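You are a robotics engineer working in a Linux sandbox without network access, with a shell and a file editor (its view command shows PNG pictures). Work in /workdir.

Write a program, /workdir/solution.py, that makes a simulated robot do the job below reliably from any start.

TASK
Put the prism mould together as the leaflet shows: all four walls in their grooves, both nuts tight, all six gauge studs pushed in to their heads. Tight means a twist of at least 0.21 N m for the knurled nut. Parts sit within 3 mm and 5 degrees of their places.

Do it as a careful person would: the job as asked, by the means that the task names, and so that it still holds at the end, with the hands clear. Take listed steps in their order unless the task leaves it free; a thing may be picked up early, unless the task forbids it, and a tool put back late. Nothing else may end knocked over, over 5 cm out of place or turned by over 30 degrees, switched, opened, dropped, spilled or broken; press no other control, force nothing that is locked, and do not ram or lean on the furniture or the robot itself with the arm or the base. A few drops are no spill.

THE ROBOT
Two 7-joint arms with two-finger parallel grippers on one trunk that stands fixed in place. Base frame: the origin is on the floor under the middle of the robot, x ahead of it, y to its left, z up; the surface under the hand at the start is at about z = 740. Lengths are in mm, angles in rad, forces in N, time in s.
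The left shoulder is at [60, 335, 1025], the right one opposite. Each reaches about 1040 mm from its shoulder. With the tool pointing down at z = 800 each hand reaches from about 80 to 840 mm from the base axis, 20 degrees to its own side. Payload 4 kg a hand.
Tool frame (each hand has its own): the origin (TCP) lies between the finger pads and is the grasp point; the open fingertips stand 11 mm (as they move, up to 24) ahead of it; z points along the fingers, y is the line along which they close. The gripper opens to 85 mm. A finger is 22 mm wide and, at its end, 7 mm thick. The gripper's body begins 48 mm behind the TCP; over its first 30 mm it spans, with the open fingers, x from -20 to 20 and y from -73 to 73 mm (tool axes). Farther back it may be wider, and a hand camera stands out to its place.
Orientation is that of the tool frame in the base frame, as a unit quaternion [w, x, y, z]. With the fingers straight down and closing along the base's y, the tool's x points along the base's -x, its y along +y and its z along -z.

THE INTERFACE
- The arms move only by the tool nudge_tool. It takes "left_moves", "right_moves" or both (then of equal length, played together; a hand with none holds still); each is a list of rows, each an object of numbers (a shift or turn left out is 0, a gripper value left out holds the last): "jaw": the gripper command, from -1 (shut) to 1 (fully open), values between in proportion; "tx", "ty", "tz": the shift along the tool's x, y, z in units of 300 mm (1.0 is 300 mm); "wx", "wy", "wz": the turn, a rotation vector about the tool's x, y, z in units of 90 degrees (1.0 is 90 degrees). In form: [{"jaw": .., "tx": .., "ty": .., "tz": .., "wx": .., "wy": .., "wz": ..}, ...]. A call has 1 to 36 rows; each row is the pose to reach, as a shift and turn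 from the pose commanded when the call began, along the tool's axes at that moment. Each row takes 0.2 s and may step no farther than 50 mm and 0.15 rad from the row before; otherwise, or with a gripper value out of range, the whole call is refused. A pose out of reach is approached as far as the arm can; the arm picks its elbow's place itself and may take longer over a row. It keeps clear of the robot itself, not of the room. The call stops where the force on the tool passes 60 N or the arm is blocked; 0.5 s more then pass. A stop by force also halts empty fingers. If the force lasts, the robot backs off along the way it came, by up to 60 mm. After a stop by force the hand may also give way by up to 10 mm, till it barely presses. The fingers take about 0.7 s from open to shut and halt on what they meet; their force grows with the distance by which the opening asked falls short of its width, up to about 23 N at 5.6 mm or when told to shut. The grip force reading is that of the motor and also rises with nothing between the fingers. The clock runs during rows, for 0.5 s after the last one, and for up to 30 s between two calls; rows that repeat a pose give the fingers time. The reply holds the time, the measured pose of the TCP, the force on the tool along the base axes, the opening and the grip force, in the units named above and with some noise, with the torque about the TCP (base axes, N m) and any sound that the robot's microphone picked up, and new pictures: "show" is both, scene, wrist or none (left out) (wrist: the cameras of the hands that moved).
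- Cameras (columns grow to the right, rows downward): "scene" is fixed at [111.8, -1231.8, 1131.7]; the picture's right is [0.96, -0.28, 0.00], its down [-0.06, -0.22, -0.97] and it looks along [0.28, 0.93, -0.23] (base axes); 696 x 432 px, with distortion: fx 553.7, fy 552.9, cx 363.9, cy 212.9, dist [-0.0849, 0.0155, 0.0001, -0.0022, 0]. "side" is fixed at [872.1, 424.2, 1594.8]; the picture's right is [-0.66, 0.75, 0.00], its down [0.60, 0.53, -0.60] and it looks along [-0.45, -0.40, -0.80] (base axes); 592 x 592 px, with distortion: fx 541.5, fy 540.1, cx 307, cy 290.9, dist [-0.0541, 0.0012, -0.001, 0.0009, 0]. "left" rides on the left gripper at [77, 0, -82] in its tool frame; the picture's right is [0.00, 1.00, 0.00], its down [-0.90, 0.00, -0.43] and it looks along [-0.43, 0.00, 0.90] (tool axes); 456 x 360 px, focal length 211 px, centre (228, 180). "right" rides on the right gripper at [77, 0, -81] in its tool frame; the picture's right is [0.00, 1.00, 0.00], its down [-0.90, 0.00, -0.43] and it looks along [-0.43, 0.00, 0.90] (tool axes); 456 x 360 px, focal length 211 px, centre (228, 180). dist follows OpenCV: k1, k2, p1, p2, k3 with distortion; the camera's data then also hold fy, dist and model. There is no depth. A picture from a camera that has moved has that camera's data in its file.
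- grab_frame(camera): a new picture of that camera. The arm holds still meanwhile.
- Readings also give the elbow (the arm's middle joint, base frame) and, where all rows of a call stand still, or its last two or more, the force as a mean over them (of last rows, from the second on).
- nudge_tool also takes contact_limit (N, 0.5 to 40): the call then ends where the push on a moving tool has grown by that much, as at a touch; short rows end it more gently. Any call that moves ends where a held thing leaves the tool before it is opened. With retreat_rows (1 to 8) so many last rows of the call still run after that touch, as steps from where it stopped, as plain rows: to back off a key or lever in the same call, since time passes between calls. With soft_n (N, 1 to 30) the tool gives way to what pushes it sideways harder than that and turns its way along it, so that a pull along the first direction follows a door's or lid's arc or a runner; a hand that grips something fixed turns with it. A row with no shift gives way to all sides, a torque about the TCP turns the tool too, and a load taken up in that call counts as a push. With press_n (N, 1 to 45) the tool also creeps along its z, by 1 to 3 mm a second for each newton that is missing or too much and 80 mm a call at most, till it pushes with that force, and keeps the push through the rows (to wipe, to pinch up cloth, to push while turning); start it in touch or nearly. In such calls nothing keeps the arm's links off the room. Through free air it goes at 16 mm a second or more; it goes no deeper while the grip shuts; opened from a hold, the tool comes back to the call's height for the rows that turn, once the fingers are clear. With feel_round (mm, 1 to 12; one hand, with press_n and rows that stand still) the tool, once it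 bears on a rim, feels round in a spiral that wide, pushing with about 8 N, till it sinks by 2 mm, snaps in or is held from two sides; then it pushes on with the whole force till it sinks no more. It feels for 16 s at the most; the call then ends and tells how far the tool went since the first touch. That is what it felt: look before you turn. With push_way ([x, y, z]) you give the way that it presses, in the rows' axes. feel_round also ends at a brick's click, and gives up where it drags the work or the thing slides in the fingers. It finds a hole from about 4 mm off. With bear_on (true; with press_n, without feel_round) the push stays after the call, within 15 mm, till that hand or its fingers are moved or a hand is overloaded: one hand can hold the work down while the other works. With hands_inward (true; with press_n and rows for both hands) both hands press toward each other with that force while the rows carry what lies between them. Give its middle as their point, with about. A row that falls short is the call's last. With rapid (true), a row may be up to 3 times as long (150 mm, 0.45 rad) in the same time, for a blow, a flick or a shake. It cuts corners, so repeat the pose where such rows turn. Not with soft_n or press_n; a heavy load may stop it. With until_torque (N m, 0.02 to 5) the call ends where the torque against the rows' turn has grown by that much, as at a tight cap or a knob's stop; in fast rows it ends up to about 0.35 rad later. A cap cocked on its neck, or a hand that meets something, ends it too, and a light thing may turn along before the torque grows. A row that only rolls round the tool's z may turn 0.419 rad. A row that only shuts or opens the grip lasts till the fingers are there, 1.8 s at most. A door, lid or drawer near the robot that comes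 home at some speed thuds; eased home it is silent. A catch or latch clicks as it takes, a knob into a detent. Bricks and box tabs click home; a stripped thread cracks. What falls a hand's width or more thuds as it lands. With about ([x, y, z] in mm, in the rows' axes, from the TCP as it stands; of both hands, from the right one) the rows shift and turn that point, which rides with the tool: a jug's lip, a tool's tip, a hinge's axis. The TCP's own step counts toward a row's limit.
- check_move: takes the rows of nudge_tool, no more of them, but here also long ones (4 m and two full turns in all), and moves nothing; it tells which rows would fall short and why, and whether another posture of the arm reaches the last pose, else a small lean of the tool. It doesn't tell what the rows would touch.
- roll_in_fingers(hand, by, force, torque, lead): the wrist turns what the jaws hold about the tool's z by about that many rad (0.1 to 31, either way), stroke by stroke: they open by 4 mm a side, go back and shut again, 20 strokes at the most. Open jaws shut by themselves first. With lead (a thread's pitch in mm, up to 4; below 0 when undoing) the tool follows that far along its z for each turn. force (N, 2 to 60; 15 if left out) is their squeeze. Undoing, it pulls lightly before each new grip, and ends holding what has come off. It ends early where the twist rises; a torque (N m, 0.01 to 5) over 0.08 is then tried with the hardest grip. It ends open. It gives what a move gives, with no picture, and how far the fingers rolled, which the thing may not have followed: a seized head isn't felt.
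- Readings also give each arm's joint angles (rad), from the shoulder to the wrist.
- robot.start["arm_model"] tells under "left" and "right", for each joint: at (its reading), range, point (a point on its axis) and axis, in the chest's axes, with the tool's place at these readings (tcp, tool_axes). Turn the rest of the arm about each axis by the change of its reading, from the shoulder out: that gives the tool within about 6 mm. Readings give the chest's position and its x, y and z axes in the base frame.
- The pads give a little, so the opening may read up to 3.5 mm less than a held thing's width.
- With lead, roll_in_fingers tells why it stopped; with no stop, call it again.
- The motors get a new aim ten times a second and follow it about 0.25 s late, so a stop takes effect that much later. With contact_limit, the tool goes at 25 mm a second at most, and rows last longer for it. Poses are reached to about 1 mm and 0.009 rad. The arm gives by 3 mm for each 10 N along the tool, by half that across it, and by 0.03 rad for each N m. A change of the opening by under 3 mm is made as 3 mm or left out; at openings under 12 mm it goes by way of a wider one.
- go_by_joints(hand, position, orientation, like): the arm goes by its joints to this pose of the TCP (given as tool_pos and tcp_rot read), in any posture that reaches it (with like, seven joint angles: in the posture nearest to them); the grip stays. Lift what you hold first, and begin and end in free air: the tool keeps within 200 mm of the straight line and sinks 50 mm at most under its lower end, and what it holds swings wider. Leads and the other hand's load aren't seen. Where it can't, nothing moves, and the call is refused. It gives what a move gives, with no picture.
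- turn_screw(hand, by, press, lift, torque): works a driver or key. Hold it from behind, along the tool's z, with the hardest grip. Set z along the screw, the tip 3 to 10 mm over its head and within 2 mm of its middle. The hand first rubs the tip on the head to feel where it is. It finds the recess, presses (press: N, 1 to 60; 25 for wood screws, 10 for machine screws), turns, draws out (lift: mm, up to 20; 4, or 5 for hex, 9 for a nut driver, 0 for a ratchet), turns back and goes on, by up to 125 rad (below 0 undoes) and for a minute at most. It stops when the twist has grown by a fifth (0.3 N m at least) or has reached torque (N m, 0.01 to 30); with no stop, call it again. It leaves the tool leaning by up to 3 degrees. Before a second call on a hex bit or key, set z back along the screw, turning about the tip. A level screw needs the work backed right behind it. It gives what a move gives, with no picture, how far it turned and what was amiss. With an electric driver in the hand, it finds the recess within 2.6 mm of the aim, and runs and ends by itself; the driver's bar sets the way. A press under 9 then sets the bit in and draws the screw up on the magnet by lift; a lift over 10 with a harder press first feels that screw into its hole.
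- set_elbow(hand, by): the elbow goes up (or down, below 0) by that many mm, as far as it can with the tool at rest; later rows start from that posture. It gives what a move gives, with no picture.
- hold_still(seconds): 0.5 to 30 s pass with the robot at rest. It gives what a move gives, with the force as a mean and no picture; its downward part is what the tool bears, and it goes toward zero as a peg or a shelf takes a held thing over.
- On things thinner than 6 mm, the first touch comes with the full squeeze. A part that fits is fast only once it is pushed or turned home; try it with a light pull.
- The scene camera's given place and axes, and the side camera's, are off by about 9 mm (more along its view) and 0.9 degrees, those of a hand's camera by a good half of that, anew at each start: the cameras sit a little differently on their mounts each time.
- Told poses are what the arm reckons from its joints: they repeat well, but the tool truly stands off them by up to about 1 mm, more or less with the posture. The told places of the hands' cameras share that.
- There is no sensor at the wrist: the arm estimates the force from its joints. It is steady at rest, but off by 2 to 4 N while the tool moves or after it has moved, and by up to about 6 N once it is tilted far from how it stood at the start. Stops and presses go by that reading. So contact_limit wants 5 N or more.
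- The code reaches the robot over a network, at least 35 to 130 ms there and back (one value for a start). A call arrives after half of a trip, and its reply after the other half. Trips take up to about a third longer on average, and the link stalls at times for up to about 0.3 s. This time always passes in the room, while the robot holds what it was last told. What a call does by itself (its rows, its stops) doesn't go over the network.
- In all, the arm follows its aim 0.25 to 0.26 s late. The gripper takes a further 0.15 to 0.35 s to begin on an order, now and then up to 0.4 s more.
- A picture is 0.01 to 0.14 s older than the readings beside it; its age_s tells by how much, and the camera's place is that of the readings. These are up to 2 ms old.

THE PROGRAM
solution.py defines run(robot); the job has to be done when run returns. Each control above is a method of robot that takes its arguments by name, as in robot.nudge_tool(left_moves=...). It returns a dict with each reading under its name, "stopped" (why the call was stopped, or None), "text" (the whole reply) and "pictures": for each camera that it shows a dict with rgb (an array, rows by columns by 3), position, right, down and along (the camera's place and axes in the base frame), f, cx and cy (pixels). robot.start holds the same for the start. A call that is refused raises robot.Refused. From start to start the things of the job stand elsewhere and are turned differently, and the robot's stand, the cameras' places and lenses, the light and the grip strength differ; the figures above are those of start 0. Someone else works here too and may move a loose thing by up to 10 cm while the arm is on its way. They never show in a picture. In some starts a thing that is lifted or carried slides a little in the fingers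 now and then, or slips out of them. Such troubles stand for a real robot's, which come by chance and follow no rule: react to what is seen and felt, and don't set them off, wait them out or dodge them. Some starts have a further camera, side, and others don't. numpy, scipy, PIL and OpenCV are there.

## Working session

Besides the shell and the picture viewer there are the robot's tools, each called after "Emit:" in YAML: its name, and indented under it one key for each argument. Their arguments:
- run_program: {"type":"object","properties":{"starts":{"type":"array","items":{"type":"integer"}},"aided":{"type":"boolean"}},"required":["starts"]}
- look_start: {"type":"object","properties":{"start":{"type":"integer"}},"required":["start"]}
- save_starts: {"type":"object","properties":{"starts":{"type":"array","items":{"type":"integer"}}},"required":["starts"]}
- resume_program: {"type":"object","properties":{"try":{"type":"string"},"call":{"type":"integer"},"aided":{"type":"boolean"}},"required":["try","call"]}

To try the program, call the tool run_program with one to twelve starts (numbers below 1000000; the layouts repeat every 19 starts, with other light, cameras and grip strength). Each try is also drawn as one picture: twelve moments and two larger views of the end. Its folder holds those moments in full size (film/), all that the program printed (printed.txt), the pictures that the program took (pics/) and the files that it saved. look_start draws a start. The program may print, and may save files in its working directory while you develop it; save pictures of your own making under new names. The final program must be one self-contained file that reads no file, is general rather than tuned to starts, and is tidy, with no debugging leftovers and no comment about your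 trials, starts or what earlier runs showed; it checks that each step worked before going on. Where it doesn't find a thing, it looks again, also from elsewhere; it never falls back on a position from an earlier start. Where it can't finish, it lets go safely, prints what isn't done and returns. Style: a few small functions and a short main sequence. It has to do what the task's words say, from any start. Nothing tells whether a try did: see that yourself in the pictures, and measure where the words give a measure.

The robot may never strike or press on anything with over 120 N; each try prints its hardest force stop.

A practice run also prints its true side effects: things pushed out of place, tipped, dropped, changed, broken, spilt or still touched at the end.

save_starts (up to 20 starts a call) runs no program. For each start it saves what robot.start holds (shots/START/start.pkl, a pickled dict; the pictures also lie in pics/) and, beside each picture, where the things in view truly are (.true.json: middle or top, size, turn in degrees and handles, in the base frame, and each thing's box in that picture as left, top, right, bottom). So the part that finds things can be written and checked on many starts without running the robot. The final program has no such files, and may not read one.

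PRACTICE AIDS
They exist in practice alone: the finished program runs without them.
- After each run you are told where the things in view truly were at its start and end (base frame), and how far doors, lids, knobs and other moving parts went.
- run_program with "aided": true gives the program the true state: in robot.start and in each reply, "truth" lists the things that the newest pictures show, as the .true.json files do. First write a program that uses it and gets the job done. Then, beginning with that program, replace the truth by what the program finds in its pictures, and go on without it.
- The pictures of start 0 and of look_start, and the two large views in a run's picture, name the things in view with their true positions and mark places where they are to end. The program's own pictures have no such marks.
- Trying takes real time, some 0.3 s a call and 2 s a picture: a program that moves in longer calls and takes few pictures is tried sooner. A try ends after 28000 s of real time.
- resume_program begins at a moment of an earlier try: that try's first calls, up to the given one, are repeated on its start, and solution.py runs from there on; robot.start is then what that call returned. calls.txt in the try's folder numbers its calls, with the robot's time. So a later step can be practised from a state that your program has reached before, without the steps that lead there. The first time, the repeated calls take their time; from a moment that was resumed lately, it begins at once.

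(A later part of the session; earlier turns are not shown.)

```bash
cd /workdir; cat src/g_assemble.py src/h_recover.py
```

```text
# ---------------------------------------------------------------- assembling

PLATE_PLAY = np.array([-0.35, -0.15, 0])
PUSH = {PLATE: 12, WALL: 18, NUT: 7, STUD: 18}
SEAT_PLAY = {PLATE: spread((0.4, 0.4, 2), (0.2, 1, 0.2)), WALL: spread((0.5, 0.4, 2), (0.3, 1, 0.2)),
             NUT: spread((0.5, 0.5, 2), (1, 1, 0)), STUD: spread((2, 0.4, 0.4), (20, 1, 1))}
SEATED = 1.6


class Place:
    """Where a part belongs on the base, the way out of there, and how far out it meets each hole.
    The detour tells how the part is borne aside at each distance on its way in."""

    def __init__(self, bench, shape, seat, out, mouths, detour=lambda distance: np.eye(4)):
        self.bench, self.shape, self.mouths, self.detour = bench, shape, mouths, detour
        self.seat = self.local = seat
        self.out, self.filled, self.tries = np.array(out, float), False, 0

    def short_by(self, distance, offset=(0, 0, 0)):
        return self.bench.base.pose @ self.detour(distance) @ shift(*self.out * distance + offset) @ self.local

    def outward(self, distance):
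        return shift(*self.bench.base.pose[:3, :3] @ self.out * distance)

    def gaps(self, pose):
        """How far each end of a part at this pose still stands out."""
        ends = np.outer((-0.9, 0.9), self.shape.half * (self.shape in BARS, 0, 0))
        return (apply(inv(self.bench.base.pose) @ pose, ends) - apply(self.local, ends)) @ self.out

    def holds(self, part):
        """Whether a part is far enough in here to be taken home; a jammed one is better taken out."""
        if self.filled or part.shape is not self.shape or (self.tries % 3 == 2 and part.shape is not NUT):
            return False
        gaps = self.gaps(part.pose)
        aligned = self.outward(gaps.mean()) @ self.bench.base.pose @ self.seat
        distance, angle = apart(nearest(part.pose @ np.array(TWINS[self.shape]), aligned), aligned)
        return distance < 2.5 and angle < 10 and -3 < gaps.max() < self.mouths[-1] - 4


def away_from_nut(side, distance):
    """A nut overhangs the outer groove beside it, so a plate is borne away from it as far as the pins allow."""
    return shift(*side[:3, :3] @ unit(PLATE_PLAY) * np.interp(distance, (8, 13), (2.2, 0)))


def end_first(x, distance):
    """A wall dips one end into its groove and bears against it till the other end is in, too.
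    An outer wall also leans away from the nut that overhangs that other end."""
    sign, outer = np.sign(x), abs(x) > 50
    lean = outer * np.interp(distance, (0, 5, 20, 26, 31), (0, 1, 2.2, 3.5, 5))
    aside = outer * np.interp(distance, (50.5, 53), (0, 2))
    along = np.interp(distance, (26, 32, 42, 44.5), (0.3, 1.3, 1.3, -1))
    dip = np.interp(distance, (30, 44), (0, 3))
    return (shift(x - sign * aside, sign * along, 36) @ turn("y", -sign * lean) @ shift(-x, -84 * sign, distance - 36)
            @ turn("x", -sign * dip) @ shift(0, 84 * sign, -distance))


def leaflet_places(bench):
    """The places in the leaflet's order."""
    sides, up = (np.eye(4), turn("z", 180)), (0, 0, 1)
    plates = [side @ shift(0, -88, 20) @ shift(*PLATE_PLAY) for side in sides]
    return ([Place(bench, PLATE, plate, up, (55, 20), partial(away_from_nut, plate)) for plate in plates]
            + [Place(bench, NUT, side @ shift(92, -88, 49.7), up, (15,)) for side in sides]
            + [Place(bench, WALL, shift(x, 0, 20) @ turn("z", 90), up, (40,), partial(end_first, x)) for x in GROOVES]
            + [Place(bench, STUD, plate @ shift(x, -18, 0) @ turn("z", 90), -plate[:3, 1], (25,))
               for plate in plates for x in GAUGE_HOLES])


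def observe(hand, place, views, new=None):
    """Look at the held part and the mould together; tells how far the part still has to go."""
    new = new or [hand.look()]
    see_held(place.bench, hand, new)
    views[:] = views[:3] + new
    if see_mould(place.bench, views) < 0.5:
        raise Trouble("the mould is no longer where it was")
    note("   off", fmt(inv(place.bench.base.pose @ place.local) @ hand.held.pose), "gap", place.gaps(hand.held.pose))
    return place.gaps(hand.held.pose).max()


def feed(hand, place, start, end, limit, sway=0.0):
    """Bring the part along its way. With a sway it circles a little to find its hole; a wall only goes to and fro."""
    across = np.array([1.0, 0, 0])
    other_way = np.cross(place.out, across) * (place.shape is not WALL)
    count = 2 + int(abs(end - start) * (3.3 if sway else 0.5))
    path = []
    for k, distance in enumerate(np.linspace(start, end, count)):
        radius = sway * (0.35 + 0.65 * abs(np.sin(0.37 * k))) * (2 < k < count - 1)
        offset = radius * (np.cos(k) * across + np.sin(k) * other_way)
        path.append(hand.within_reach(place.short_by(distance, offset) @ hand.grip))
    return hand.follow(between(hand.aim, path[0], 4, 0.03) + path[1:], contact_limit=limit)


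def back_out(hand, place):
    gap = place.gaps(hand.pose @ inv(hand.grip)).min()
    hand.move(hand.within_reach(place.outward(max(0, place.mouths[0] + 6 - gap)) @ hand.aim), 4, contact_limit=30)


def thread_on(hand, place, views):
    """Take a plate, nut or stud through each of its holes, swaying more widely at each try."""
    hand.move(hand.within_reach(place.short_by(place.mouths[0] + 6) @ hand.grip), 5, contact_limit=10)
    gap = observe(hand, place, views)
    for mouth in place.mouths:
        for sway in (0.9 * (place.shape is not STUD), 1.5, 2.2, 3.0):
            note("attempt", mouth, sway)
            feed(hand, place, gap, mouth + 2.5, 10)
            feed(hand, place, mouth + 2.5, mouth - 6, 12, sway)
            gap = observe(hand, place, views)
            if gap < mouth - 3.7:
                break
        else:
            raise Trouble(f"the {place.shape.name} does not find its way in")


def level(hand, place):
    """Stand the held wall on the plates beside its grooves, which tells its height and slope in the fingers."""
    stand = place.bench.base.pose @ shift(-16 * np.sign(place.seat[0, 3]), 0, 40) @ place.local
    for grip in [shift(along) @ hand.grip for along in (0, -3, 3, -6, 6)]:
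        above = hand.within_reach(shift(z=18) @ stand @ grip)
        hand.move(above, 8)
        if not hand.move(hand.within_reach(shift(z=-8) @ stand @ grip), 1.8, contact_limit=13):
            note("level", fmt(inv(stand) @ hand.pose @ inv(grip)), (grip - hand.grip)[0, 3])
            hand.grip = twist(twist_of(inv(stand) @ hand.pose @ inv(grip)) * (0, 0, 1, 0, 1, 0)) @ grip
            return
        hand.move(above, 8)
    raise Trouble("the wall does not come to stand on the plates")


def slot_in(hand, place, views):
    """Take a wall into both of its grooves."""
    for sway in (1.6, 2.0, 2.5):
        note("attempt", sway)
        level(hand, place)
        observe(hand, place, views)
        feed(hand, place, 57, 51, 10)
        if feed(hand, place, 51, 33, 20, sway):
            feed(hand, place, 33, 22, 18)
        if observe(hand, place, views) < 33:
            return
        back_out(hand, place)
    raise Trouble("the wall does not find its way in")


def insert(bench, hand, place):
    """Take the held part to its place and start it there."""
    views = []
    travel(bench, hand, raised(hand, place.short_by(place.mouths[0] + 9) @ hand.grip))
    try:
        observe(hand, place, views, side_views(bench, hand, (32, -32, 0)))
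        (slot_in if place.shape is WALL else thread_on)(hand, place, views)
    except Trouble:
        if hand.held:
            bench.failed_grips.append(bench.base.pose @ place.local @ hand.grip)
            back_out(hand, place)
        raise


def tighten(hand):
    """Run the held nut down and twist it tight."""
    def roll(**options):
        hand.reply = hand.robot.roll_in_fingers(hand=hand.side, lead=1.0, **options)
        hand.aim = hand.pose
        return "twist" in (hand.reply["stopped"] or "")

    hand.release()
    if not any(roll(by=31.0, force=15, torque=0.23) for _ in range(6)):
        raise Trouble("the nut does not come tight")
    roll(by=2.0, force=30, torque=0.3)


def check(bench, hand, place, part):
    """Look at a part that was let go, from other sides if need be; tells how far it stands out of its place."""
    hand.move(raised(hand, hand.aim), 15, opening=FULL_OPENING)
    gap = max(0, place.gaps(part.pose).mean())
    for yaw in (None, 150, 70):
        views = view_of(bench, hand, place.short_by(0)[:3, 3], 200, hand.sign * yaw) if yaw else []
        views += side_views(bench, hand, (45, -45) if views else (45, -45, 0))
        see_mould(bench, views)
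        part.pose = place.outward(gap) @ bench.base.pose @ place.local
        share = fit([part], views, SEAT_PLAY[part.shape], part.pose, bench.things, (6, 3, 2, 1.3))
        note("seated", share, fmt(inv(bench.base.pose @ place.local) @ part.pose), place.gaps(part.pose))
        if share > 0.62:
            return place.gaps(part.pose).max()
    raise Trouble(f"the {part.shape.name} is not in its place")


def press(hand, place, part):
    """Push the end that stands out with the shut fingertips."""
    gaps = place.gaps(part.pose)
    if part.shape is STUD:
        touch = shift(-21 - 20 * max(0, -hand.grip[0, 2]), 0, -3)
    else:
        touch = shift((-58, 58)[gaps.argmax()], 0, 20)
    tool = place.bench.base.pose @ place.local @ touch @ frame(hand.grip[:3, :3]) @ shift(z=-fingertip(0))
    before = place.outward(gaps.max() + 6) @ tool
    travel(place.bench, hand, raised(hand, before), 0)
    if hand.move(hand.within_reach(before), 5, contact_limit=10):
        hand.move(place.outward(-8) @ tool, 1.5, contact_limit=30)
        part.pose = place.outward(max(0, gaps.mean() - apart(before, hand.pose)[0] + 6)) @ place.short_by(0)
    hand.move(hand.within_reach(place.outward(6) @ hand.aim), 5)
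    hand.move(raised(hand, hand.aim), 15)


def finish(bench, hand, place):
    """Take the held part home, let go and see that it sits."""
    part = hand.held
    place.tries += 1
    feed(hand, place, place.gaps(hand.pose @ inv(hand.grip)).max(), -3, PUSH[part.shape])
    if part.shape is NUT:
        tighten(hand)
    let_go(hand, 32 if part.shape is WALL else 24)
    presses = 0 if part.shape is NUT else 3
    while check(bench, hand, place, part) > SEATED:
        if not presses:
            raise Trouble(f"the {part.shape.name} does not go home")
        press(hand, place, part)
        presses -= 1
    part.pose, part.placed, part.askew, place.filled = bench.base.pose @ place.local, True, False, True


def ways_into(bench, place, part, rise):
    """The moves that leave a part in a place; a nut is only turned by an upright tool."""
    moves = deliveries(bench, part, bench.base.pose @ place.seat, rise)
    return [move for move in moves if part.shape is not NUT or move.grip.pose[2, 2] < -0.999]


def fetch(bench, place):
    """Bring a loose part and start it in its place; gives the hand that holds it."""
    parts = bench.loose(place.shape)
    moves = ways_into(bench, place, parts[0], (place.mouths[0] - 4) * place.out[2]) if parts else []
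    for _ in range(4):
        move, direct = plan(bench, place.shape, moves)
        pick(bench, move)
        if direct:
            place.local = inv(bench.base.pose) @ move.goal
            insert(bench, move.hand, place)
            return move.hand
        set_down(bench, move.hand, move.goal)
    raise Trouble(f"no {place.shape.name} comes within reach")


def take_up(bench, place, part):
    """Take hold of a part that is already started in its place; gives the hand."""
    for move in ways_into(bench, place, part, 0)[:1]:
        place.local = inv(bench.base.pose) @ move.goal
        part.pose = place.outward(place.gaps(part.pose).mean()) @ move.goal
        take_hold(bench, move._replace(part=part, approach=move.grip.pose), look=False)
        return move.hand
    raise Trouble(f"no hand can reach the {part.shape.name}")


def fill(bench, place):
    started = [thing for thing in bench.things if thing.askew and place.holds(thing)]
    finish(bench, take_up(bench, place, started[0]) if started else fetch(bench, place), place)


# ---------------------------------------------------------------- putting right what has fallen

FLIPS = {PLATE: [np.eye(4), turn("y", 180)], WALL: [np.eye(4), turn("x", 180)], NUT: [np.eye(4)],
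         STUD: [turn("x", roll) for roll in range(0, 360, 5)]}
OFF_MIDDLE = 23


def views_round(bench, point, swing):
    """Close pictures from four sides of a point."""
    hand = bench.hands[int(point[1] > 0)]
    take_over(bench, hand)
    stations = [apply(shift(*point[:2], TABLE + 20) @ turn("z", yaw + swing), (85, 0, 0)) for yaw in range(45, 360, 90)]
    return [view for station in stations for view in view_of(bench, hand, station, 240, hand.sign * (40 + swing))]


def suspects(bench, shape):
    """Where to look for a missing part: where it was last, on the mould, and where the overviews hint at it."""
    yield from [thing for thing in bench.lost if thing.shape is shape][:3]
    yield bench.base
    yield from find_fallen(shape, bench.overviews, bench.things)[:3]


def interpret(part, last):
    """Settle which way up a found part is, going by how it last lay, and whether it lies askew."""
    hint = last.pose[:3, 0] * (last.shape is PLATE)
    part.pose = max((part.pose @ flip for flip in FLIPS[part.shape]), key=lambda pose: pose[2, 2] + pose[:3, 0] @ hint)
    play = (3.5, 4) if part.shape in BARS else (2.5, 8)
    rests = [rest for rest in at_rest(part) if np.less(apart(rest, part.pose), play).all()]
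    part.askew, part.pose = not rests, rests[0] if rests else part.pose


def find_started(bench, place, views):
    """A part that is some way into this place."""
    poses = [place.outward(gap) @ bench.base.pose @ place.seat for gap in range(0, place.mouths[-1], 2)]
    return best_fits(place.shape, poses, views, bench.things, SEAT_PLAY[place.shape], 4)[:1]


def search(bench, place, swing):
    """Find a part for this place that was not seen lying as it should."""
    shape = place.shape
    for suspect in suspects(bench, shape):
        views = views_round(bench, suspect.at, swing)
        for part in sorted(find_started(bench, place, views) + find_fallen(shape, views, bench.things),
                           key=lambda part: -part.score):
            witnesses = sum(likeness(shape, part.pose[None], [view], 130, bench.things)[0] > 0.3 for view in views)
            note("fallen?", shape.name, part.score, witnesses, part.at, part.pose[2, :3])
            if part.score > CLEAR_SIGHT and witnesses > 1 and norm(part.at - suspect.at) < 220:
                interpret(part, next((thing for thing in bench.lost if thing.shape is shape), bench.base))
                return part
    raise Trouble(f"a {shape.name} is missing")


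def odd_grips(shape):
    """Ways to hold a part that has toppled or, for a stud, lies between two walls."""
    if shape in BARS:
        return [grip_at(8 + abs(pitch) / 5 + lift, x, abs(pitch) / 5 + lift + 2.3 - shape.half[1], pitch, 40,
                        turn("x", roll), spin)
                for roll, spin, x, pitch, lift in itertools.product(
                    (90, -90), (0, 180), (OFF_MIDDLE, -OFF_MIDDLE), (0, 10, -10, 20, -20), (0, 3))]
    ways = [grip_at(8 + pitch / 15 + abs(x) / 4, x, -2.5, 0, grips(shape)[0].width, turn("y", pitch), spin)
            for pitch, x, spin in itertools.product((35, 45, 90, 125, 135, 180), (0, 4, -4, 8.5, -8.5), (0, 180))]
    lengthwise = [grip_at(8 + abs(pitch) / 7 + abs(yaw) / 8 + abs(x) / 2, x, abs(pitch) / 5 - 4.7, pitch, 45,
                          shift(12.5) @ turn("z", 90 + yaw), spin)
                  for yaw, x, pitch, spin in itertools.product(range(-45, 46, 15), (0, 5, -5), (0, 10, -10), (0, 180))]
    return ways + lengthwise * (shape is STUD)


def meetings(giver, taking):
    """Poses of the held part, with their costs, at which the two hands lean toward each other."""
    axes = [giver.grip[:3, 2], taking[:3, 2], giver.grip[:3, 0]]
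    half = np.arccos(np.clip(axes[0] @ axes[1], -1, 1)) / 2
    aims = [(0, side * np.sin(half), -np.cos(half)) for side in (-giver.sign, giver.sign)] + [(1, 0, 0)]
    square = frame(Rotation.align_vectors(aims, axes, weights=(1, 1, 0.01))[0].as_matrix())
    hands = [apply(tool, hand_points(FULL_OPENING)) for tool in (giver.grip, taking)]
    points = np.vstack([giver.held.shape.points, *hands])
    for yaw, pitch in itertools.product((0, 25, -25, 50, -50), (0, 30, -30)):
        turned = turn("z", yaw) @ turn("y", pitch) @ square
        height = OVER_ALL + 2 - apply(turned, points)[:, 2].min()
        for x, y in itertools.product((450, 520), (-120, 0, 120)):
            yield abs(yaw) / 25 + abs(pitch) / 10 + abs(y) / 120 + (x - 450) / 70, shift(x, y, height) @ turned


def hand_over(bench, giver):
    """Pass the held part to the other hand, which takes it from its top; gives that hand."""
    def fingers(tool, width):
        return np.vstack([apply(tool, hand_points(round(width) + gap)) for gap in (0, GAP)])

    taker, part, back, options = bench.other(giver), giver.held, shift(z=-60), []
    giving = cKDTree(fingers(giver.grip, giver.opening))
    for grip, twin in itertools.product(grips(part.shape, (OFF_MIDDLE, -OFF_MIDDLE)), TWINS[part.shape]):
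        taking = twin @ grip.pose
        if taking[2, 2] < -0.999 and giving.query(fingers(taking, grip.width))[0].min() > 3.8:
            options += [(cost + sum(hand.strain(pose @ tool) + hand.strain(pose @ tool @ back)
                                    for hand, tool in ((giver, giver.grip), (taker, taking))), pose, taking, grip)
                        for cost, pose in meetings(giver, taking)]
    if cheapest(options)[0] == np.inf:
        raise Trouble(f"the hands cannot pass the {part.shape.name}")
    pose, taking, grip = cheapest(options)[1:]
    note("hand over", cheapest(options)[0], pose[:3, 3], pose[:3, 0])
    travel(bench, giver, pose @ giver.grip)
    part.pose = giver.pose @ inv(giver.grip)
    travel(bench, taker, part.pose @ taking @ back, grip.width + GAP)
    close_on(bench, taker, part, part.pose @ taking, grip)
    let_go(giver, 60)
    return taker


def put_aside(bench, hand):
    """Leave the held part on a free spot, as nearly upright as the hand can lay it there."""
    part = hand.held
    take_over(bench, hand)
    rests = [turn(axis, angle) for angle in (0, 90, -90, 180) for axis in "yx"]
    for rest in [rest for rest in rests[1:] if (rest @ hand.grip)[2, 2] < -0.68]:
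        spots = free_spots(bench, part, shift(z=TABLE - apply(rest, part.shape.points)[:, 2].min()) @ rest)
        options = [(effort(bench, hand, part, shift(z=4) @ spot @ hand.grip, hand.opening, 20)
                    + 8 * abs(spot[0, 2]) + k / 10, spot) for k, spot in enumerate(itertools.islice(spots, 120))]
        if cheapest(options)[0] < np.inf:
            return set_down(bench, hand, cheapest(options)[1])
    raise Trouble(f"there is no room for the {part.shape.name}")


def rescue(bench, part):
    """Take up a part that lies askew and stand it on the table."""
    ways = grips(part.shape, (0, -12, 12, -26, 26)) + odd_grips(part.shape)
    move = best_move(bench, part, part.pose, [Move(grip.cost, hand, grip) for hand in bench.hands for grip in ways])
    if move.cost == np.inf:
        raise Trouble(f"no hand can take up the fallen {part.shape.name}")
    pick(bench, move)
    by_its_edges = part.shape in BARS and abs(move.grip.pose[2, 1]) > 0.7
    put_aside(bench, hand_over(bench, move.hand) if by_its_edges else move.hand)


def tidy(bench, places, swing):
    """Account for every part; what lies askew and is not started in a place is put back on the table."""
    for place in places:
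        while not place.filled and bench.missing(place.shape):
            bench.things.append(search(bench, place, swing))
    for part in sorted(bench.things, key=lambda thing: -thing.at[2]) * 2:
        if part.askew and not any(place.holds(part) for place in places):
            rescue(bench, part)


def free_hands(bench):
    """Draw the empty hands back and put down what the others hold."""
    for hand in sorted(bench.hands, key=lambda hand: bool(hand.held)):
        if hand.held:
            put_aside(bench, hand)
        elif hand.opening < FULL_OPENING - 10:
            let_go(hand, 40)


def leave(bench):
    """End with the hands empty and away from the mould."""
    try:
        free_hands(bench)
        for hand in bench.hands:
            take_over(bench, hand)
    except (Trouble, bench.robot.Refused) as trouble:
        print(trouble)
        for hand in bench.hands:
            if hand.release():
                hand.move(shift(z=TABLE - hand.pose[2, 3]) @ hand.aim, 5, contact_limit=8)
            let_go(hand, 60)


# ---------------------------------------------------------------- the job

def work(bench, places, swings):
    """Fill the places in their order, and look at everything anew whenever a step goes wrong."""
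    for swing in swings:
        try:
            free_hands(bench)
            look_round(bench, swing)
            tidy(bench, places, swing)
            for place in places:
                if not place.filled:
                    fill(bench, place)
            return
        except (Trouble, bench.robot.Refused) as trouble:
            print(f"Looking again: {trouble}")


def run(robot):
    bench = Bench(robot)
    places = leaflet_places(bench)
    work(bench, places, [0] + [25, -25, 10, -10] * 4)
    leave(bench)
    left = [place.shape.name for place in places if not place.filled]
    print(f"Not in place: {', '.join(left)}" if left else "The mould is put together.")
```

```bash
cd /workdir; cat dev/log.py dev/t_all.py dev/m.py dev/sub.py dev/res.py dev/lint.py
```

```text
import pickle,traceback
np.set_printoptions(precision=2,suppress=True,linewidth=200)
_log=open("dbg.txt","w")
_state=dict(n=0,t=0,calls=0)
def note(*a): _log.write("%4d %6.1f "%(_state['calls'],_state['t'])+" ".join(("%.2f"%x if isinstance(x,float) else str(x)) for x in a)+"\n");_log.flush()
_views=open('views.pkl','wb')
_view=Hand.view
def _logged_view(self):
    pickle.dump(dict(side=self.side,mount=self.mount,cal=self.calibrated,held=self.held and self.held.shape.name,grip=self.grip,
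      things=[(t.shape.name,t.pose,t.placed) for t in _state['bench'].things] if 'bench' in _state else [],
      reply={k:v for k,v in self.reply.items() if k not in('pictures','arm_model','truth')},picture=self.reply['pictures'][self.side]),_views);_views.flush()
    print('  view',_state['n'],self.side);_state['n']+=1
    return _view(self)
Hand.view=_logged_view
_binit=Bench.__init__
class _Spy:
    def __init__(s,robot): s._r=robot;s.start=robot.start;s.Refused=robot.Refused
    def __getattr__(s,name):
        f=getattr(s._r,name)
        def g(**k):
            r=f(**k);_state['calls']+=1;_state['t']=r.get('time',0)
            extra=[l for l in r['text'].split('\n') if l and not l.startswith(('left_','right_','chest','time','Pictures','truth','left joints','right joints'))]
            if r.get('stopped') or name!='nudge_tool' or any(x in k for x in('contact_limit','press_n','soft_n')) or any('ound' in l for l in extra):
                side=k.get('hand') or ('left' if 'left_moves' in k else 'right')
                print('  >',name,{a:b for a,b in k.items() if 'moves' not in a},np.array(r[side+'_tool_pos']),'F',np.array(r[side+'_ft_force']),'M',np.array(r[side+'_moment']),r[side+'_grip_width'],' / '.join(extra)[:110])
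            return r
        return g
def _init(self,robot):
    pickle.dump({k:v for k,v in robot.start.items() if k not in('pictures','truth')},open('start.pkl','wb'))
    _binit(self,_Spy(robot));_state['bench']=self
Bench.__init__=_init
def dump_bench(bench,name):
    pickle.dump(dict(calls=_state['calls'],things=[(t.shape.name,t.pose,t.placed) for t in bench.things],hands={h.side:(h.mount,h.offsets,h.first_view.table_colours) for h in bench.hands}),open(name,'wb'))
print=note
def fmt(P):
    v=twist_of(P);return '['+' '.join('%.2f'%a for a in v[:3])+' | '+' '.join('%.2f'%a for a in v[3:]/DEG)+']'
_run=run
_look_round=look_round
class Enough(Exception): pass
def look_round(bench,swing):
    _state['rounds']=_state.get('rounds',0)+1
    if _state['rounds']>8 or _state['t']>2700: raise Enough()
    _look_round(bench,swing)
def run(robot):
    import os;print('cwd',os.getcwd())
    try: _run(robot)
    except Exception: print(traceback.format_exc())
from rd import *
# python3 m.py cols scale RUN:idx[d][@x0,y0,x1,y1] ...
cols=int(sys.argv[1]);sc=float(sys.argv[2]);ims=[];RR={}
for a in sys.argv[3:]:
    run,a=a.split(':');R=RR.setdefault(run,None) or Run(run);RR[run]=R
    a,*crop=a.split('@');crop=[int(c) for c in crop[0].split(',')] if crop else [0,0,456,360]
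    if a.endswith('d'):
        i=int(a[:-1]);T=R.things(min(i+1,len(R.E)-1));v=R.view(i)
        if R.E[i]['held']:
            j=min(i+1,len(R.E)-1);g=R.E[j]['grip'] if R.E[j]['held'] else R.E[i]['grip'];P=v.tool@inv(g)
            min([t for t in T if t.shape.name==R.E[i]['held'] and not t.placed],key=lambda t:norm(t.at-P[:3,3])).pose=P
        im=draw(v,[t for t in T if t.shape is not LEAFLET],4,T)[crop[1]*4:crop[3]*4,crop[0]*4:crop[2]*4]
        im=cv2.resize(im,None,fx=sc/4,fy=sc/4,interpolation=cv2.INTER_AREA)
    else: im=cv2.resize(R.E[int(a)]['picture']['rgb'][crop[1]:crop[3],crop[0]:crop[2],::-1].copy(),None,fx=sc,fy=sc,interpolation=cv2.INTER_CUBIC)
    cv2.putText(im,run[-7:]+':'+a,(5,15),0,.5,(0,0,255),1);ims.append(im)
sheet(ims,cols,'/workdir/view/a.png')
def sub(p,*pairs):
    p='/workdir/src/'+p;s=open(p).read()
    for a,b in pairs:
        assert s.count(a)==1,(p,s.count(a),a[:70])
        s=s.replace(a,b)
    open(p,'w').write(s)
def fn(p,name,new):
    """replace a top-level def"""
    import re
    p='/workdir/src/'+p;s=open(p).read()
    m=re.search(r'^def %s\(.*?(?=^\S|\Z)'%name,s[:],re.S|re.M) if False else None
    i=s.index('def %s('%name) if s.startswith('def %s('%name) else s.index('\ndef %s('%name)+1
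    j=re.search(r'\n\n\n(?=\S)|\n*\Z',s[i:]).start()+i
    open(p,'w').write(s[:i]+new.strip('\n')+s[j:])
import glob,os
def _entries(path):
    f=open(path,'rb');E=[]
    while True:
        try: E.append(pickle.load(f))
        except (EOFError,pickle.UnpicklingError): return E
def restore(robot):
    """Rebuild the bench from the logged run in which this moment occurs."""
    S={s.name:s for s in(BASE,PLATE,WALL,NUT,STUD,LEAFLET)};t=robot.start['time']
    for run in open('/workdir/dev/resume.txt').read().split():
        E=_entries(f'/workdir/runs/{run}/views.pkl')
        hit=[i for i,e in enumerate(E) if abs(e['reply']['time']-t)<.6 and all(norm(np.subtract(e['reply'][s+'_tool_pos'],robot.start[s+'_tool_pos']))<1.5 for s in('left','right'))]
        if hit: break
    i=hit[-1];now=robot.start;real=robot
    class R: pass
    r=R();r.Refused=robot.Refused;r.start=pickle.load(open(f'/workdir/runs/{run}/start.pkl','rb'));r.start['pictures']={e['side']:e['picture'] for e in E[:2]}
    bench=Bench(r);spy=bench.robot;spy._r=real;H={h.side:h for h in bench.hands};_state['t']=t
    for e in E:
        if e['cal']: H[e['side']].mount=e['mount'];H[e['side']].calibrated=True
    views=[h.first_view for h in bench.hands]
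    keep=[k for k in range(2,i+1) if k<18 or k>i-8]
    after=E[min(i+1,len(E)-1)]
    for n,p,pl in after['things']: th=Thing(S[n],p);th.placed=pl;bench.things.append(th)
    for k in keep:
        e=E[k];h=H[e['side']];h.reply=dict(e['reply'],pictures={e['side']:e['picture']});v=h.view()
        if k<18: views.append(v)
    bench.overviews=views
    for h in bench.hands: h.reply=now;h.aim=h.pose
    e=E[i]
    if e['held']:
        h=H[e['side']];h.grip=after['grip'] if after['held'] else e['grip'];P=h.pose@inv(h.grip)
        h.gripped_at=h.opening;h.held=min(bench.loose(S[e['held']]),key=lambda th:norm(th.at-P[:3,3]))
    places=leaflet_places(bench)
    for pl in places:
        for th in bench.mould:
            if th.shape is pl.shape and norm(th.at-pl.pose[:3,3])<5: pl.part=th
    print('restored',run,i,[bool(p.part) for p in places])
    return bench,places
import ast,sys,builtins,dis,types
src=open(sys.argv[1] if len(sys.argv)>1 else '/workdir/solution.py').read()
code=compile(src,'s','exec');G={i.argval for i in dis.get_instructions(code) if i.opname=='STORE_NAME'};used=set()
def walk(c):
    ins=list(dis.get_instructions(c))
    for i in ins:
        if i.opname in('LOAD_GLOBAL','LOAD_NAME'):
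            used.add(i.argval)
            if i.argval not in G and not hasattr(builtins,i.argval) and i.opname=='LOAD_GLOBAL': print('undefined',i.argval,'in',c.co_name)
    loads=set()
    for i in ins:
        if 'LOAD_FAST' in i.opname or 'LOAD_DEREF' in i.opname or 'LOAD_CLOSURE' in i.opname: loads|=set(i.argval if isinstance(i.argval,tuple) else [i.argval])
    for n in set(c.co_varnames)-loads-{'_','self'}: print('unused local',n,'in',c.co_name)
    for k in c.co_consts:
        if isinstance(k,types.CodeType): walk(k)
walk(code)
print('unused globals',sorted(G-used))
tree=ast.parse(src)
attrs={n.attr for n in ast.walk(tree) if isinstance(n,ast.Attribute) and isinstance(n.ctx,ast.Load)}
for c in ast.walk(tree):
    if isinstance(c,ast.ClassDef):
        for f in c.body:
            if isinstance(f,ast.FunctionDef) and f.name not in attrs and not f.name.startswith('__'): print('unused method',c.name,f.name)
print('stored never read',{n.attr for n in ast.walk(tree) if isinstance(n,ast.Attribute) and isinstance(n.ctx,ast.Store)}-attrs)
for i,l in enumerate(src.split('\n')):
    if len(l)>120: print('long',i+1,len(l))
```

```bash
cd /workdir; grep -v "  view" runs/015_start2/dbg.txt | awk '$1>=690 && $1<=790' | cut -c1-220 | head -90
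```

```text
 690 1736.0 held [-0.05 0.03 -0.87 | 0.00 0.42 0.00] 14.00 [8.6 2.2 0.9]
 690 1736.0 mould 0.83 [0.04 -0.07 0.23 | 0.01 0.01 0.01] [699.4  123.92 752.92]
 690 1736.0    off [-22.38 -0.27 -0.02 | 0.18 0.48 0.05] gap [22.38 22.38]
 690 1736.0 attempt 25 3.00
 691 1737.8   > nudge_tool {'contact_limit': 10} [830.7 142.7 792.5] F [1.2 2.1 0.8] M [-0.1  -0.06 -0.14] 14.00 
 692 1744.6   > nudge_tool {'contact_limit': 12} [829.  143.9 795.7] F [4.4 2.6 0.1] M [-0.26 -0.43 -0.16] 14.00 
 693 1745.3 held [-0.08 0.02 -1.05 | 0.00 0.61 0.00] 14.00 [ 4.6  2.7 -0.3]
 693 1745.3    moved
 693 1745.3 mould 0.83 [-0.01 0.06 -0.21 | -0.03 0.02 -0.00] [699.46 123.94 752.72]
 693 1745.3    off [-21.11 -0.02 -0.01 | 0.13 0.89 0.03] gap [21.11 21.11]
 694 1749.0   > nudge_tool {'contact_limit': 18} [812.5 141.5 808.4] F [10.3  3.6  9.3] M [-0.19 -0.34 -0.16] 14.00 
 703 1761.2 mould 0.82 [0.20 -0.22 0.32 | -0.08 0.06 0.07] [699.27 123.71 753.04]
 703 1761.2 seated 0.13 [-4.89 0.08 0.06 | -6.21 -0.14 0.23] [4.89 4.89]
 710 1774.1 mould 0.86 [0.19 -0.42 -0.48 | 0.14 0.01 0.09] [698.88 123.46 752.56]
 710 1774.1 seated 0.25 [-2.86 0.02 -0.00 | -19.50 0.16 0.08] [2.86 2.86]
 717 1785.2 mould 0.84 [-0.05 0.15 0.20 | -0.15 0.03 -0.07] [699.01 123.54 752.76]
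 717 1785.2 seated 0.28 [-5.36 0.11 0.07 | -36.45 0.06 -0.03] [5.36 5.36]
 717 1785.2 Looking again: the gauge stud is not in its place
 745 1830.0 mould 0.89 [0.24 0.62 -0.17 | -0.19 -0.02 0.10] [699.66 123.39 752.59]
 745 1830.0 mould 0.89 [0.01 0.02 -0.03 | 0.01 0.01 0.00] [699.68 123.39 752.56]
 745 1830.0 mould 0.86 [3.26 -6.35 -1.42 | -0.15 0.03 0.01] [699.67 123.39 752.54]
 745 1830.0 mould 0.89 [0.00 0.01 0.02 | 0.01 -0.00 0.00] [699.68 123.39 752.56]
 745 1830.0 mould 0.11 [-4.59 -1.89 0.04 | 0.01 0.01 -1.97] [280.76 -47.72 754.04]
 745 1830.0 mould 0.11 [-0.00 0.11 -0.02 | -0.01 0.01 0.03] [280.86 -47.72 754.02]
 745 1830.0 stock leaflet [964. 127. 873.] 0.88
 745 1830.0 stock end plate
 745 1830.0 stock wall
 745 1830.0 stock nut
 745 1830.0 stock gauge stud [ 746. -255.  747.] 0.74
 757 1857.4 fallen? gauge stud 0.82 4 [828.36 125.56 747.97] [ 0.29 -0.02  0.96]
 757 1857.4 == gauge stud left [828.36 125.56 747.97] width 15 cost 22.83 lean [-10.7  -15.65  -0.  ]
 765 1875.4 close look 0.89 [0.03 0.48 0.31 | 0.77 1.47 0.63]
 768 1880.9   > nudge_tool {'contact_limit': 10} [827.1 127.6 773.1] F [-0.7  2.5  1.5] M [-0.16 -0.02  0.  ] 29.10 
 769 1882.4 gripped 14.30 32.9 [0.83 0.77 -1.60 | -0.02 0.24 0.20]
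 770 1883.2 held [-0.56 -0.32 -0.00 | -0.00 0.00 -0.14] 14.30 [-0.6  0.6  2.1]
 774 1893.2 held [-0.12 0.01 -0.91 | 0.00 0.50 -0.01] 14.30 [-0.1  1.9  1.2]
 775 1896.0   > nudge_tool {'contact_limit': 8} [449.1 -62.6 777.5] F [ 0.7  1.9 -0.4] M [-0.22  0.11  0.12] 14.30 
 776 1898.4   > nudge_tool {'contact_limit': 6} [449.4 -62.8 773.1] F [0.8 1.3 0.3] M [-0.21 -0.07  0.06] 14.30 stopped in row 7 (left hand): the force on the tool changed by as much as was asked; the commanded pose now 
 778 1901.7 plan gauge stud 3.36 inf
 778 1901.7 == gauge stud left [450. -70. 747.] width 15 cost 3.36 lean [-21.   0.   0.]
 782 1911.4 close look 0.80 [-0.07 -3.31 -0.02 | -0.00 -0.00 -2.90]
 785 1916.7   > nudge_tool {'contact_limit': 10} [452.3 -72.9 768.9] F [-0.4  1.2 -0.4] M [-0.26 -0.18  0.  ] 29.10 
 786 1918.0 gripped 16.00 33.1 [-0.33 -0.25 0.47 | 0.21 0.19 0.05]
 787 1918.7 held [-0.28 -0.31 -0.01 | -0.01 0.00 -0.21] 16.00 [-0.5  1.3 -0.2]
```

```bash
cd /workdir; grep -v "  view" runs/015_start14/dbg.txt | awk '$1>=95 && $1<=275' | cut -c1-220 | head -70; grep -v "  view" runs/015_start0/dbg.txt | awk '$1>=125 && $1<=205' | cut -c1-220 | head -40
```

```text
  97  219.9   > nudge_tool {'contact_limit': 10} [740.8 -16.6 788.7] F [ 0.5 -0.8  1. ] M [0.27 0.15 0.07] 29.90 
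  98  221.4 gripped 15.90 24.4 [-0.04 -0.55 0.38 | -0.11 -0.13 0.17]
  99  222.2 held [-0.95 0.64 -0.03 | -0.01 0.01 0.28] 15.90 [-0.8  0.5  1. ]
 105  234.6   > nudge_tool {} [529.2 -21.5 870.3] F [0.8 0.3 1.7] M [ 0.06 -0.13  0.02] 0.00 stopped in row 6 (right hand): the held thing left the tool; the commanded pose is now the measured one
 105  234.6 Looking again: the end plate slipped out
 133  280.3 mould 0.92 [-0.48 -0.40 0.35 | 0.26 -0.13 -0.02] [526.86  36.33 753.6 ]
 133  280.3 mould 0.92 [-0.01 -0.01 -0.01 | -0.00 -0.00 0.00] [526.87  36.34 753.58]
 133  280.3 mould 0.51 [0.03 -0.08 0.33 | 0.03 0.01 0.03] [526.66  29.25 754.35]
 133  280.3 mould 0.51 [-0.00 -0.00 0.00 | 0.00 0.00 -0.00] [526.66  29.26 754.35]
 133  280.3 mould 0.47 [-0.89 -0.06 -0.63 | 0.02 -0.02 -0.04] [710.65 812.69 753.34]
 133  280.3 mould 0.47 [0.01 -0.01 0.00 | -0.00 0.00 0.01] [710.64 812.7  753.34]
 133  280.3 stock leaflet [922.  47. 872.] 0.89
 133  280.3 stock end plate
 133  280.3 stock wall [478. 369. 760.] 0.86 [687.  81. 760.] 0.84 [651. 347. 766.] 0.82 [604. 332. 766.] 0.79
 133  280.3 stock nut [ 689. -214.  750.] 0.85 [ 568. -163.  750.] 0.84
 133  280.3 stock gauge stud [ 497. -328.  747.] 0.79 [ 435. -339.  747.] 0.75 [ 620. -208.  747.] 0.73 [ 539. -237.  747.] 0.73 [ 393. -138.  747.] 0.71 [ 659. -269.  747.] 0.68
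 147  319.5 fallen? end plate 0.91 4 [533.48 -19.14 760.74] [-0. -1. -0.]
 147  319.5 == end plate right [533.48 -19.14 760.74] width 40 cost 10.53 lean [ 0.14 -0.1   0.  ]
 155  347.9 close look 0.95 [0.20 0.04 0.61 | -0.44 -0.00 -0.13]
 158  353.6   > nudge_tool {'contact_limit': 10} [555.3 -17.5 777.8] F [-1.7  0.2  1.3] M [ 0.13 -0.27  0.28] 53.90 
 159  355.7 gripped 40.00 24.5 [0.12 0.23 -0.40 | 0.03 0.10 0.05]
 160  356.4 held [0.00 0.00 -0.00 | 0.00 0.00 0.00] 40.00 [-3.  -0.3  1.2]
 161  358.4 hand over 0.00 [450.     0.   854.28] [ 1.  0. -0.]
 168  373.7   > nudge_tool {'contact_limit': 10} [424.2  22.  875.4] F [-0.2 -0.4 -0.2] M [ 0.24 -0.05  0.07] 29.90 
 169  375.3 gripped 15.90 24.6 [-0.94 0.37 0.12 | 0.13 -0.01 0.13]
 176  392.6 held [-0.19 -0.44 -0.80 | -0.01 0.12 -0.09] 15.90 [0.1 0.8 0.9]
 176  392.6 held [-0.19 -0.44 -0.80 | -0.01 0.12 -0.09] 15.90 [0.1 0.8 0.9]
 176  392.6    moved
 177  395.6   > nudge_tool {'contact_limit': 8} [459.2 210.2 797.4] F [-0.8 -0.9 -0.2] M [ 0.26 -0.09  0.37] 15.90 
 178  398.5   > nudge_tool {'contact_limit': 6} [459.1 210.1 790.5] F [-0.8  0.3  4. ] M [0.07 0.13 0.3 ] 15.90 
 180  401.8 plan end plate 1.16 inf
 180  401.8 == end plate left [485. 210. 760.] width 16 cost 1.16 lean [0. 0. 0.]
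 184  406.1 close look 0.93 [-0.06 0.25 -0.07 | -0.00 -0.00 0.21]
 187  411.9   > nudge_tool {'contact_limit': 10} [482.8 210.5 790.3] F [ 0.8 -0.1  0.3] M [ 0.32 -0.1   0.2 ] 30.40 
 188  413.5 gripped 15.90 24.8 [-0.43 -0.54 0.21 | -0.34 0.09 0.03]
 189  414.2 held [-0.03 -0.55 -0.01 | 0.01 -0.00 0.05] 15.90 [-0.3 -0.1  1.3]
 192  420.0   > nudge_tool {} [517.6  -5.2 872.1] F [-1.3 -0.2 -0.2] M [-0.03 -0.13 -0.19] 0.00 stopped in row 8 (left hand): the held thing left the tool; the commanded pose is now the measured one
 192  420.0 Looking again: the end plate slipped out
 226  490.4 mould 0.94 [-0.05 0.04 -0.07 | -0.18 -0.07 -0.03] [526.92  36.3  753.52]
 226  490.4 mould 0.94 [0.00 0.00 -0.00 | -0.00 0.00 -0.00] [526.92  36.3  753.52]
 226  490.4 mould 0.94 [-0.07 -0.10 -0.52 | 0.03 -0.08 0.02] [526.92  36.3  753.52]
 226  490.4 mould 0.94 [-0.00 -0.00 -0.00 | -0.00 -0.00 0.00] [526.92  36.3  753.52]
 226  490.4 mould 0.38 [4.85 -1.03 0.06 | -0.02 0.00 0.06] [249.86  51.87 754.06]
 226  490.4 mould 0.38 [0.04 0.00 -0.05 | -0.00 -0.00 -0.01] [249.82  51.86 754.02]
 226  490.4 stock leaflet [922.  47. 872.] 0.89
 226  490.4 stock end plate
 226  490.4 stock wall [604. 332. 766.] 0.83 [687.  80. 760.] 0.82 [478. 368. 760.] 0.80 [651. 347. 766.] 0.76
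 226  490.4 stock nut [ 689. -214.  750.] 0.88 [ 567. -163.  750.] 0.86
 226  490.4 stock gauge stud [ 620. -208.  747.] 0.78 [ 659. -269.  747.] 0.77 [ 496. -328.  747.] 0.75 [ 435. -339.  747.] 0.75 [ 538. -237.  747.] 0.74 [ 393. -137.  747.] 0.73
 240  532.5 fallen? end plate 0.86 4 [510.24  51.1  772.96] [0.   0.01 1.  ]
 240  532.5 == end plate right [510.24  51.1  772.96] width 16 cost 0.00 lean [ 0.35 -0.05  0.  ]
 248  556.5 close look 0.87 [0.22 -0.18 -0.27 | -0.25 0.14 0.09]
 251  562.3   > nudge_tool {'contact_limit': 10} [509.2  51.  802.3] F [-1.3  0.7  1.1] M [ 0.05 -0.15  0.21] 29.60 
 252  563.6 gripped 15.90 25.6 [0.12 0.25 -0.19 | -0.10 -0.09 -0.32]
 253  564.4 held [-0.06 -0.68 0.01 | 0.01 0.00 -0.15] 15.90 [-1.5  0.  -0.1]
 258  579.5 held [0.18 0.03 -0.10 | -0.00 -0.05 0.15] 15.90 [-0.4  0.  -1. ]
 258  579.5 held [0.18 0.03 -0.10 | -0.00 -0.05 0.15] 15.90 [-0.4  0.  -1. ]
 259  582.5   > nudge_tool {'contact_limit': 8} [ 553.2 -385.5  796.1] F [ 0.2  0.1 -1.4] M [ 0.12 -0.01  0.18] 15.90 
 260  584.5   > nudge_tool {'contact_limit': 6} [ 553.4 -385.   789.2] F [-2.4 -0.3  0.4] M [ 0.17 -0.25  0.19] 15.90 
 262  587.8 plan end plate 1.17 inf
 262  587.8 == end plate right [ 555. -385.  760.] width 16 cost 1.17 lean [-0.  0.  0.]
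 266  596.8 close look 0.91 [-0.35 0.80 -0.08 | -0.00 -0.00 -0.13]
 269  602.1   > nudge_tool {'contact_limit': 10} [ 552.7 -385.7  790.1] F [ 0.7  0.5 -0.1] M [-0.05  0.14  0.15] 30.40 
 270  603.4 gripped 15.90 24.9 [-0.26 -0.08 -0.18 | -0.09 0.06 0.07]
 271  604.2 held [-0.15 0.55 -0.02 | -0.00 -0.00 0.05] 15.90 [0.9 0.1 0.4]
 126  281.1 mould 0.90 [-0.10 0.23 0.06 | -0.01 -0.00 -0.01] [491.58 -15.13 753.47]
 126  281.1 seated 0.92 [-0.30 -0.46 0.26 | -0.11 0.14 0.04] [0.49 0.04]
 126  281.1 plan nut 0.55 inf
 126  281.1 == nut right [ 396.13 -453.87  749.54] width 28 cost 0.55 lean [-0.  0.  0.]
 131  296.3 close look 0.78 [0.11 -1.21 0.13 | 0.00 -0.00 0.63]
 134  301.6   > nudge_tool {'contact_limit': 10} [ 396.3 -456.   767.5] F [-0.7  0.2  1.1] M [-0.13 -0.1   0.01] 42.00 
 135  303.1 gripped 0.00 15.6 [0.20 0.07 -0.30 | -0.09 0.10 0.02]
 135  303.1 Looking again: the fingers missed the nut
 163  352.4 mould 0.95 [-0.00 -0.21 0.08 | 0.15 0.11 0.05] [491.58 -14.92 753.56]
 163  352.4 mould 0.96 [-0.00 -0.00 -0.01 | -0.00 0.00 0.00] [491.58 -14.92 753.55]
 163  352.4 mould 0.95 [-0.27 -0.22 -0.47 | 0.01 0.01 -0.04] [491.58 -14.92 753.55]
 163  352.4 mould 0.96 [0.00 0.00 0.00 | -0.00 -0.00 -0.00] [491.58 -14.92 753.55]
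 163  352.4 mould 0.16 [4.49 -6.09 0.17 | 0.03 0.00 0.06] [198.85  26.68 754.17]
 163  352.4 mould 0.19 [0.33 -1.70 0.25 | 0.02 0.00 0.15] [198.52  28.38 754.42]
 163  352.4 stock leaflet [825.  69. 873.] 0.82
 163  352.4 stock end plate
 163  352.4 stock wall [463. 328. 766.] 0.90 [393. 132. 766.] 0.88 [672. 162. 760.] 0.79
 163  352.4 stock nut [ 612. -396.  750.] 0.89 [ 402. -398.  750.] 0.80
 163  352.4 stock gauge stud [ 373. -255.  747.] 0.76 [ 373. -300.  747.] 0.75 [ 483. -371.  747.] 0.68 [ 446. -311.  747.] 0.68 [ 644. -281.  747.] 0.62 [ 533. -288.  747.] 0.61
 175  384.8 fallen? wall 0.91 4 [358.78 303.66 759.59] [0.   0.01 1.  ]
 189  414.4 fallen? gauge stud 0.74 3 [ 532.15 -290.15  744.21] [-0.08 -0.09  0.99]
 201  431.5 fallen? gauge stud 0.72 4 [ 643.46 -280.63  746.42] [-0.    0.12  0.99]
 201  431.5 == gauge stud right [ 532.15 -290.15  744.21] width 15 cost 1.00 lean [2.57 0.39 0.  ]
```

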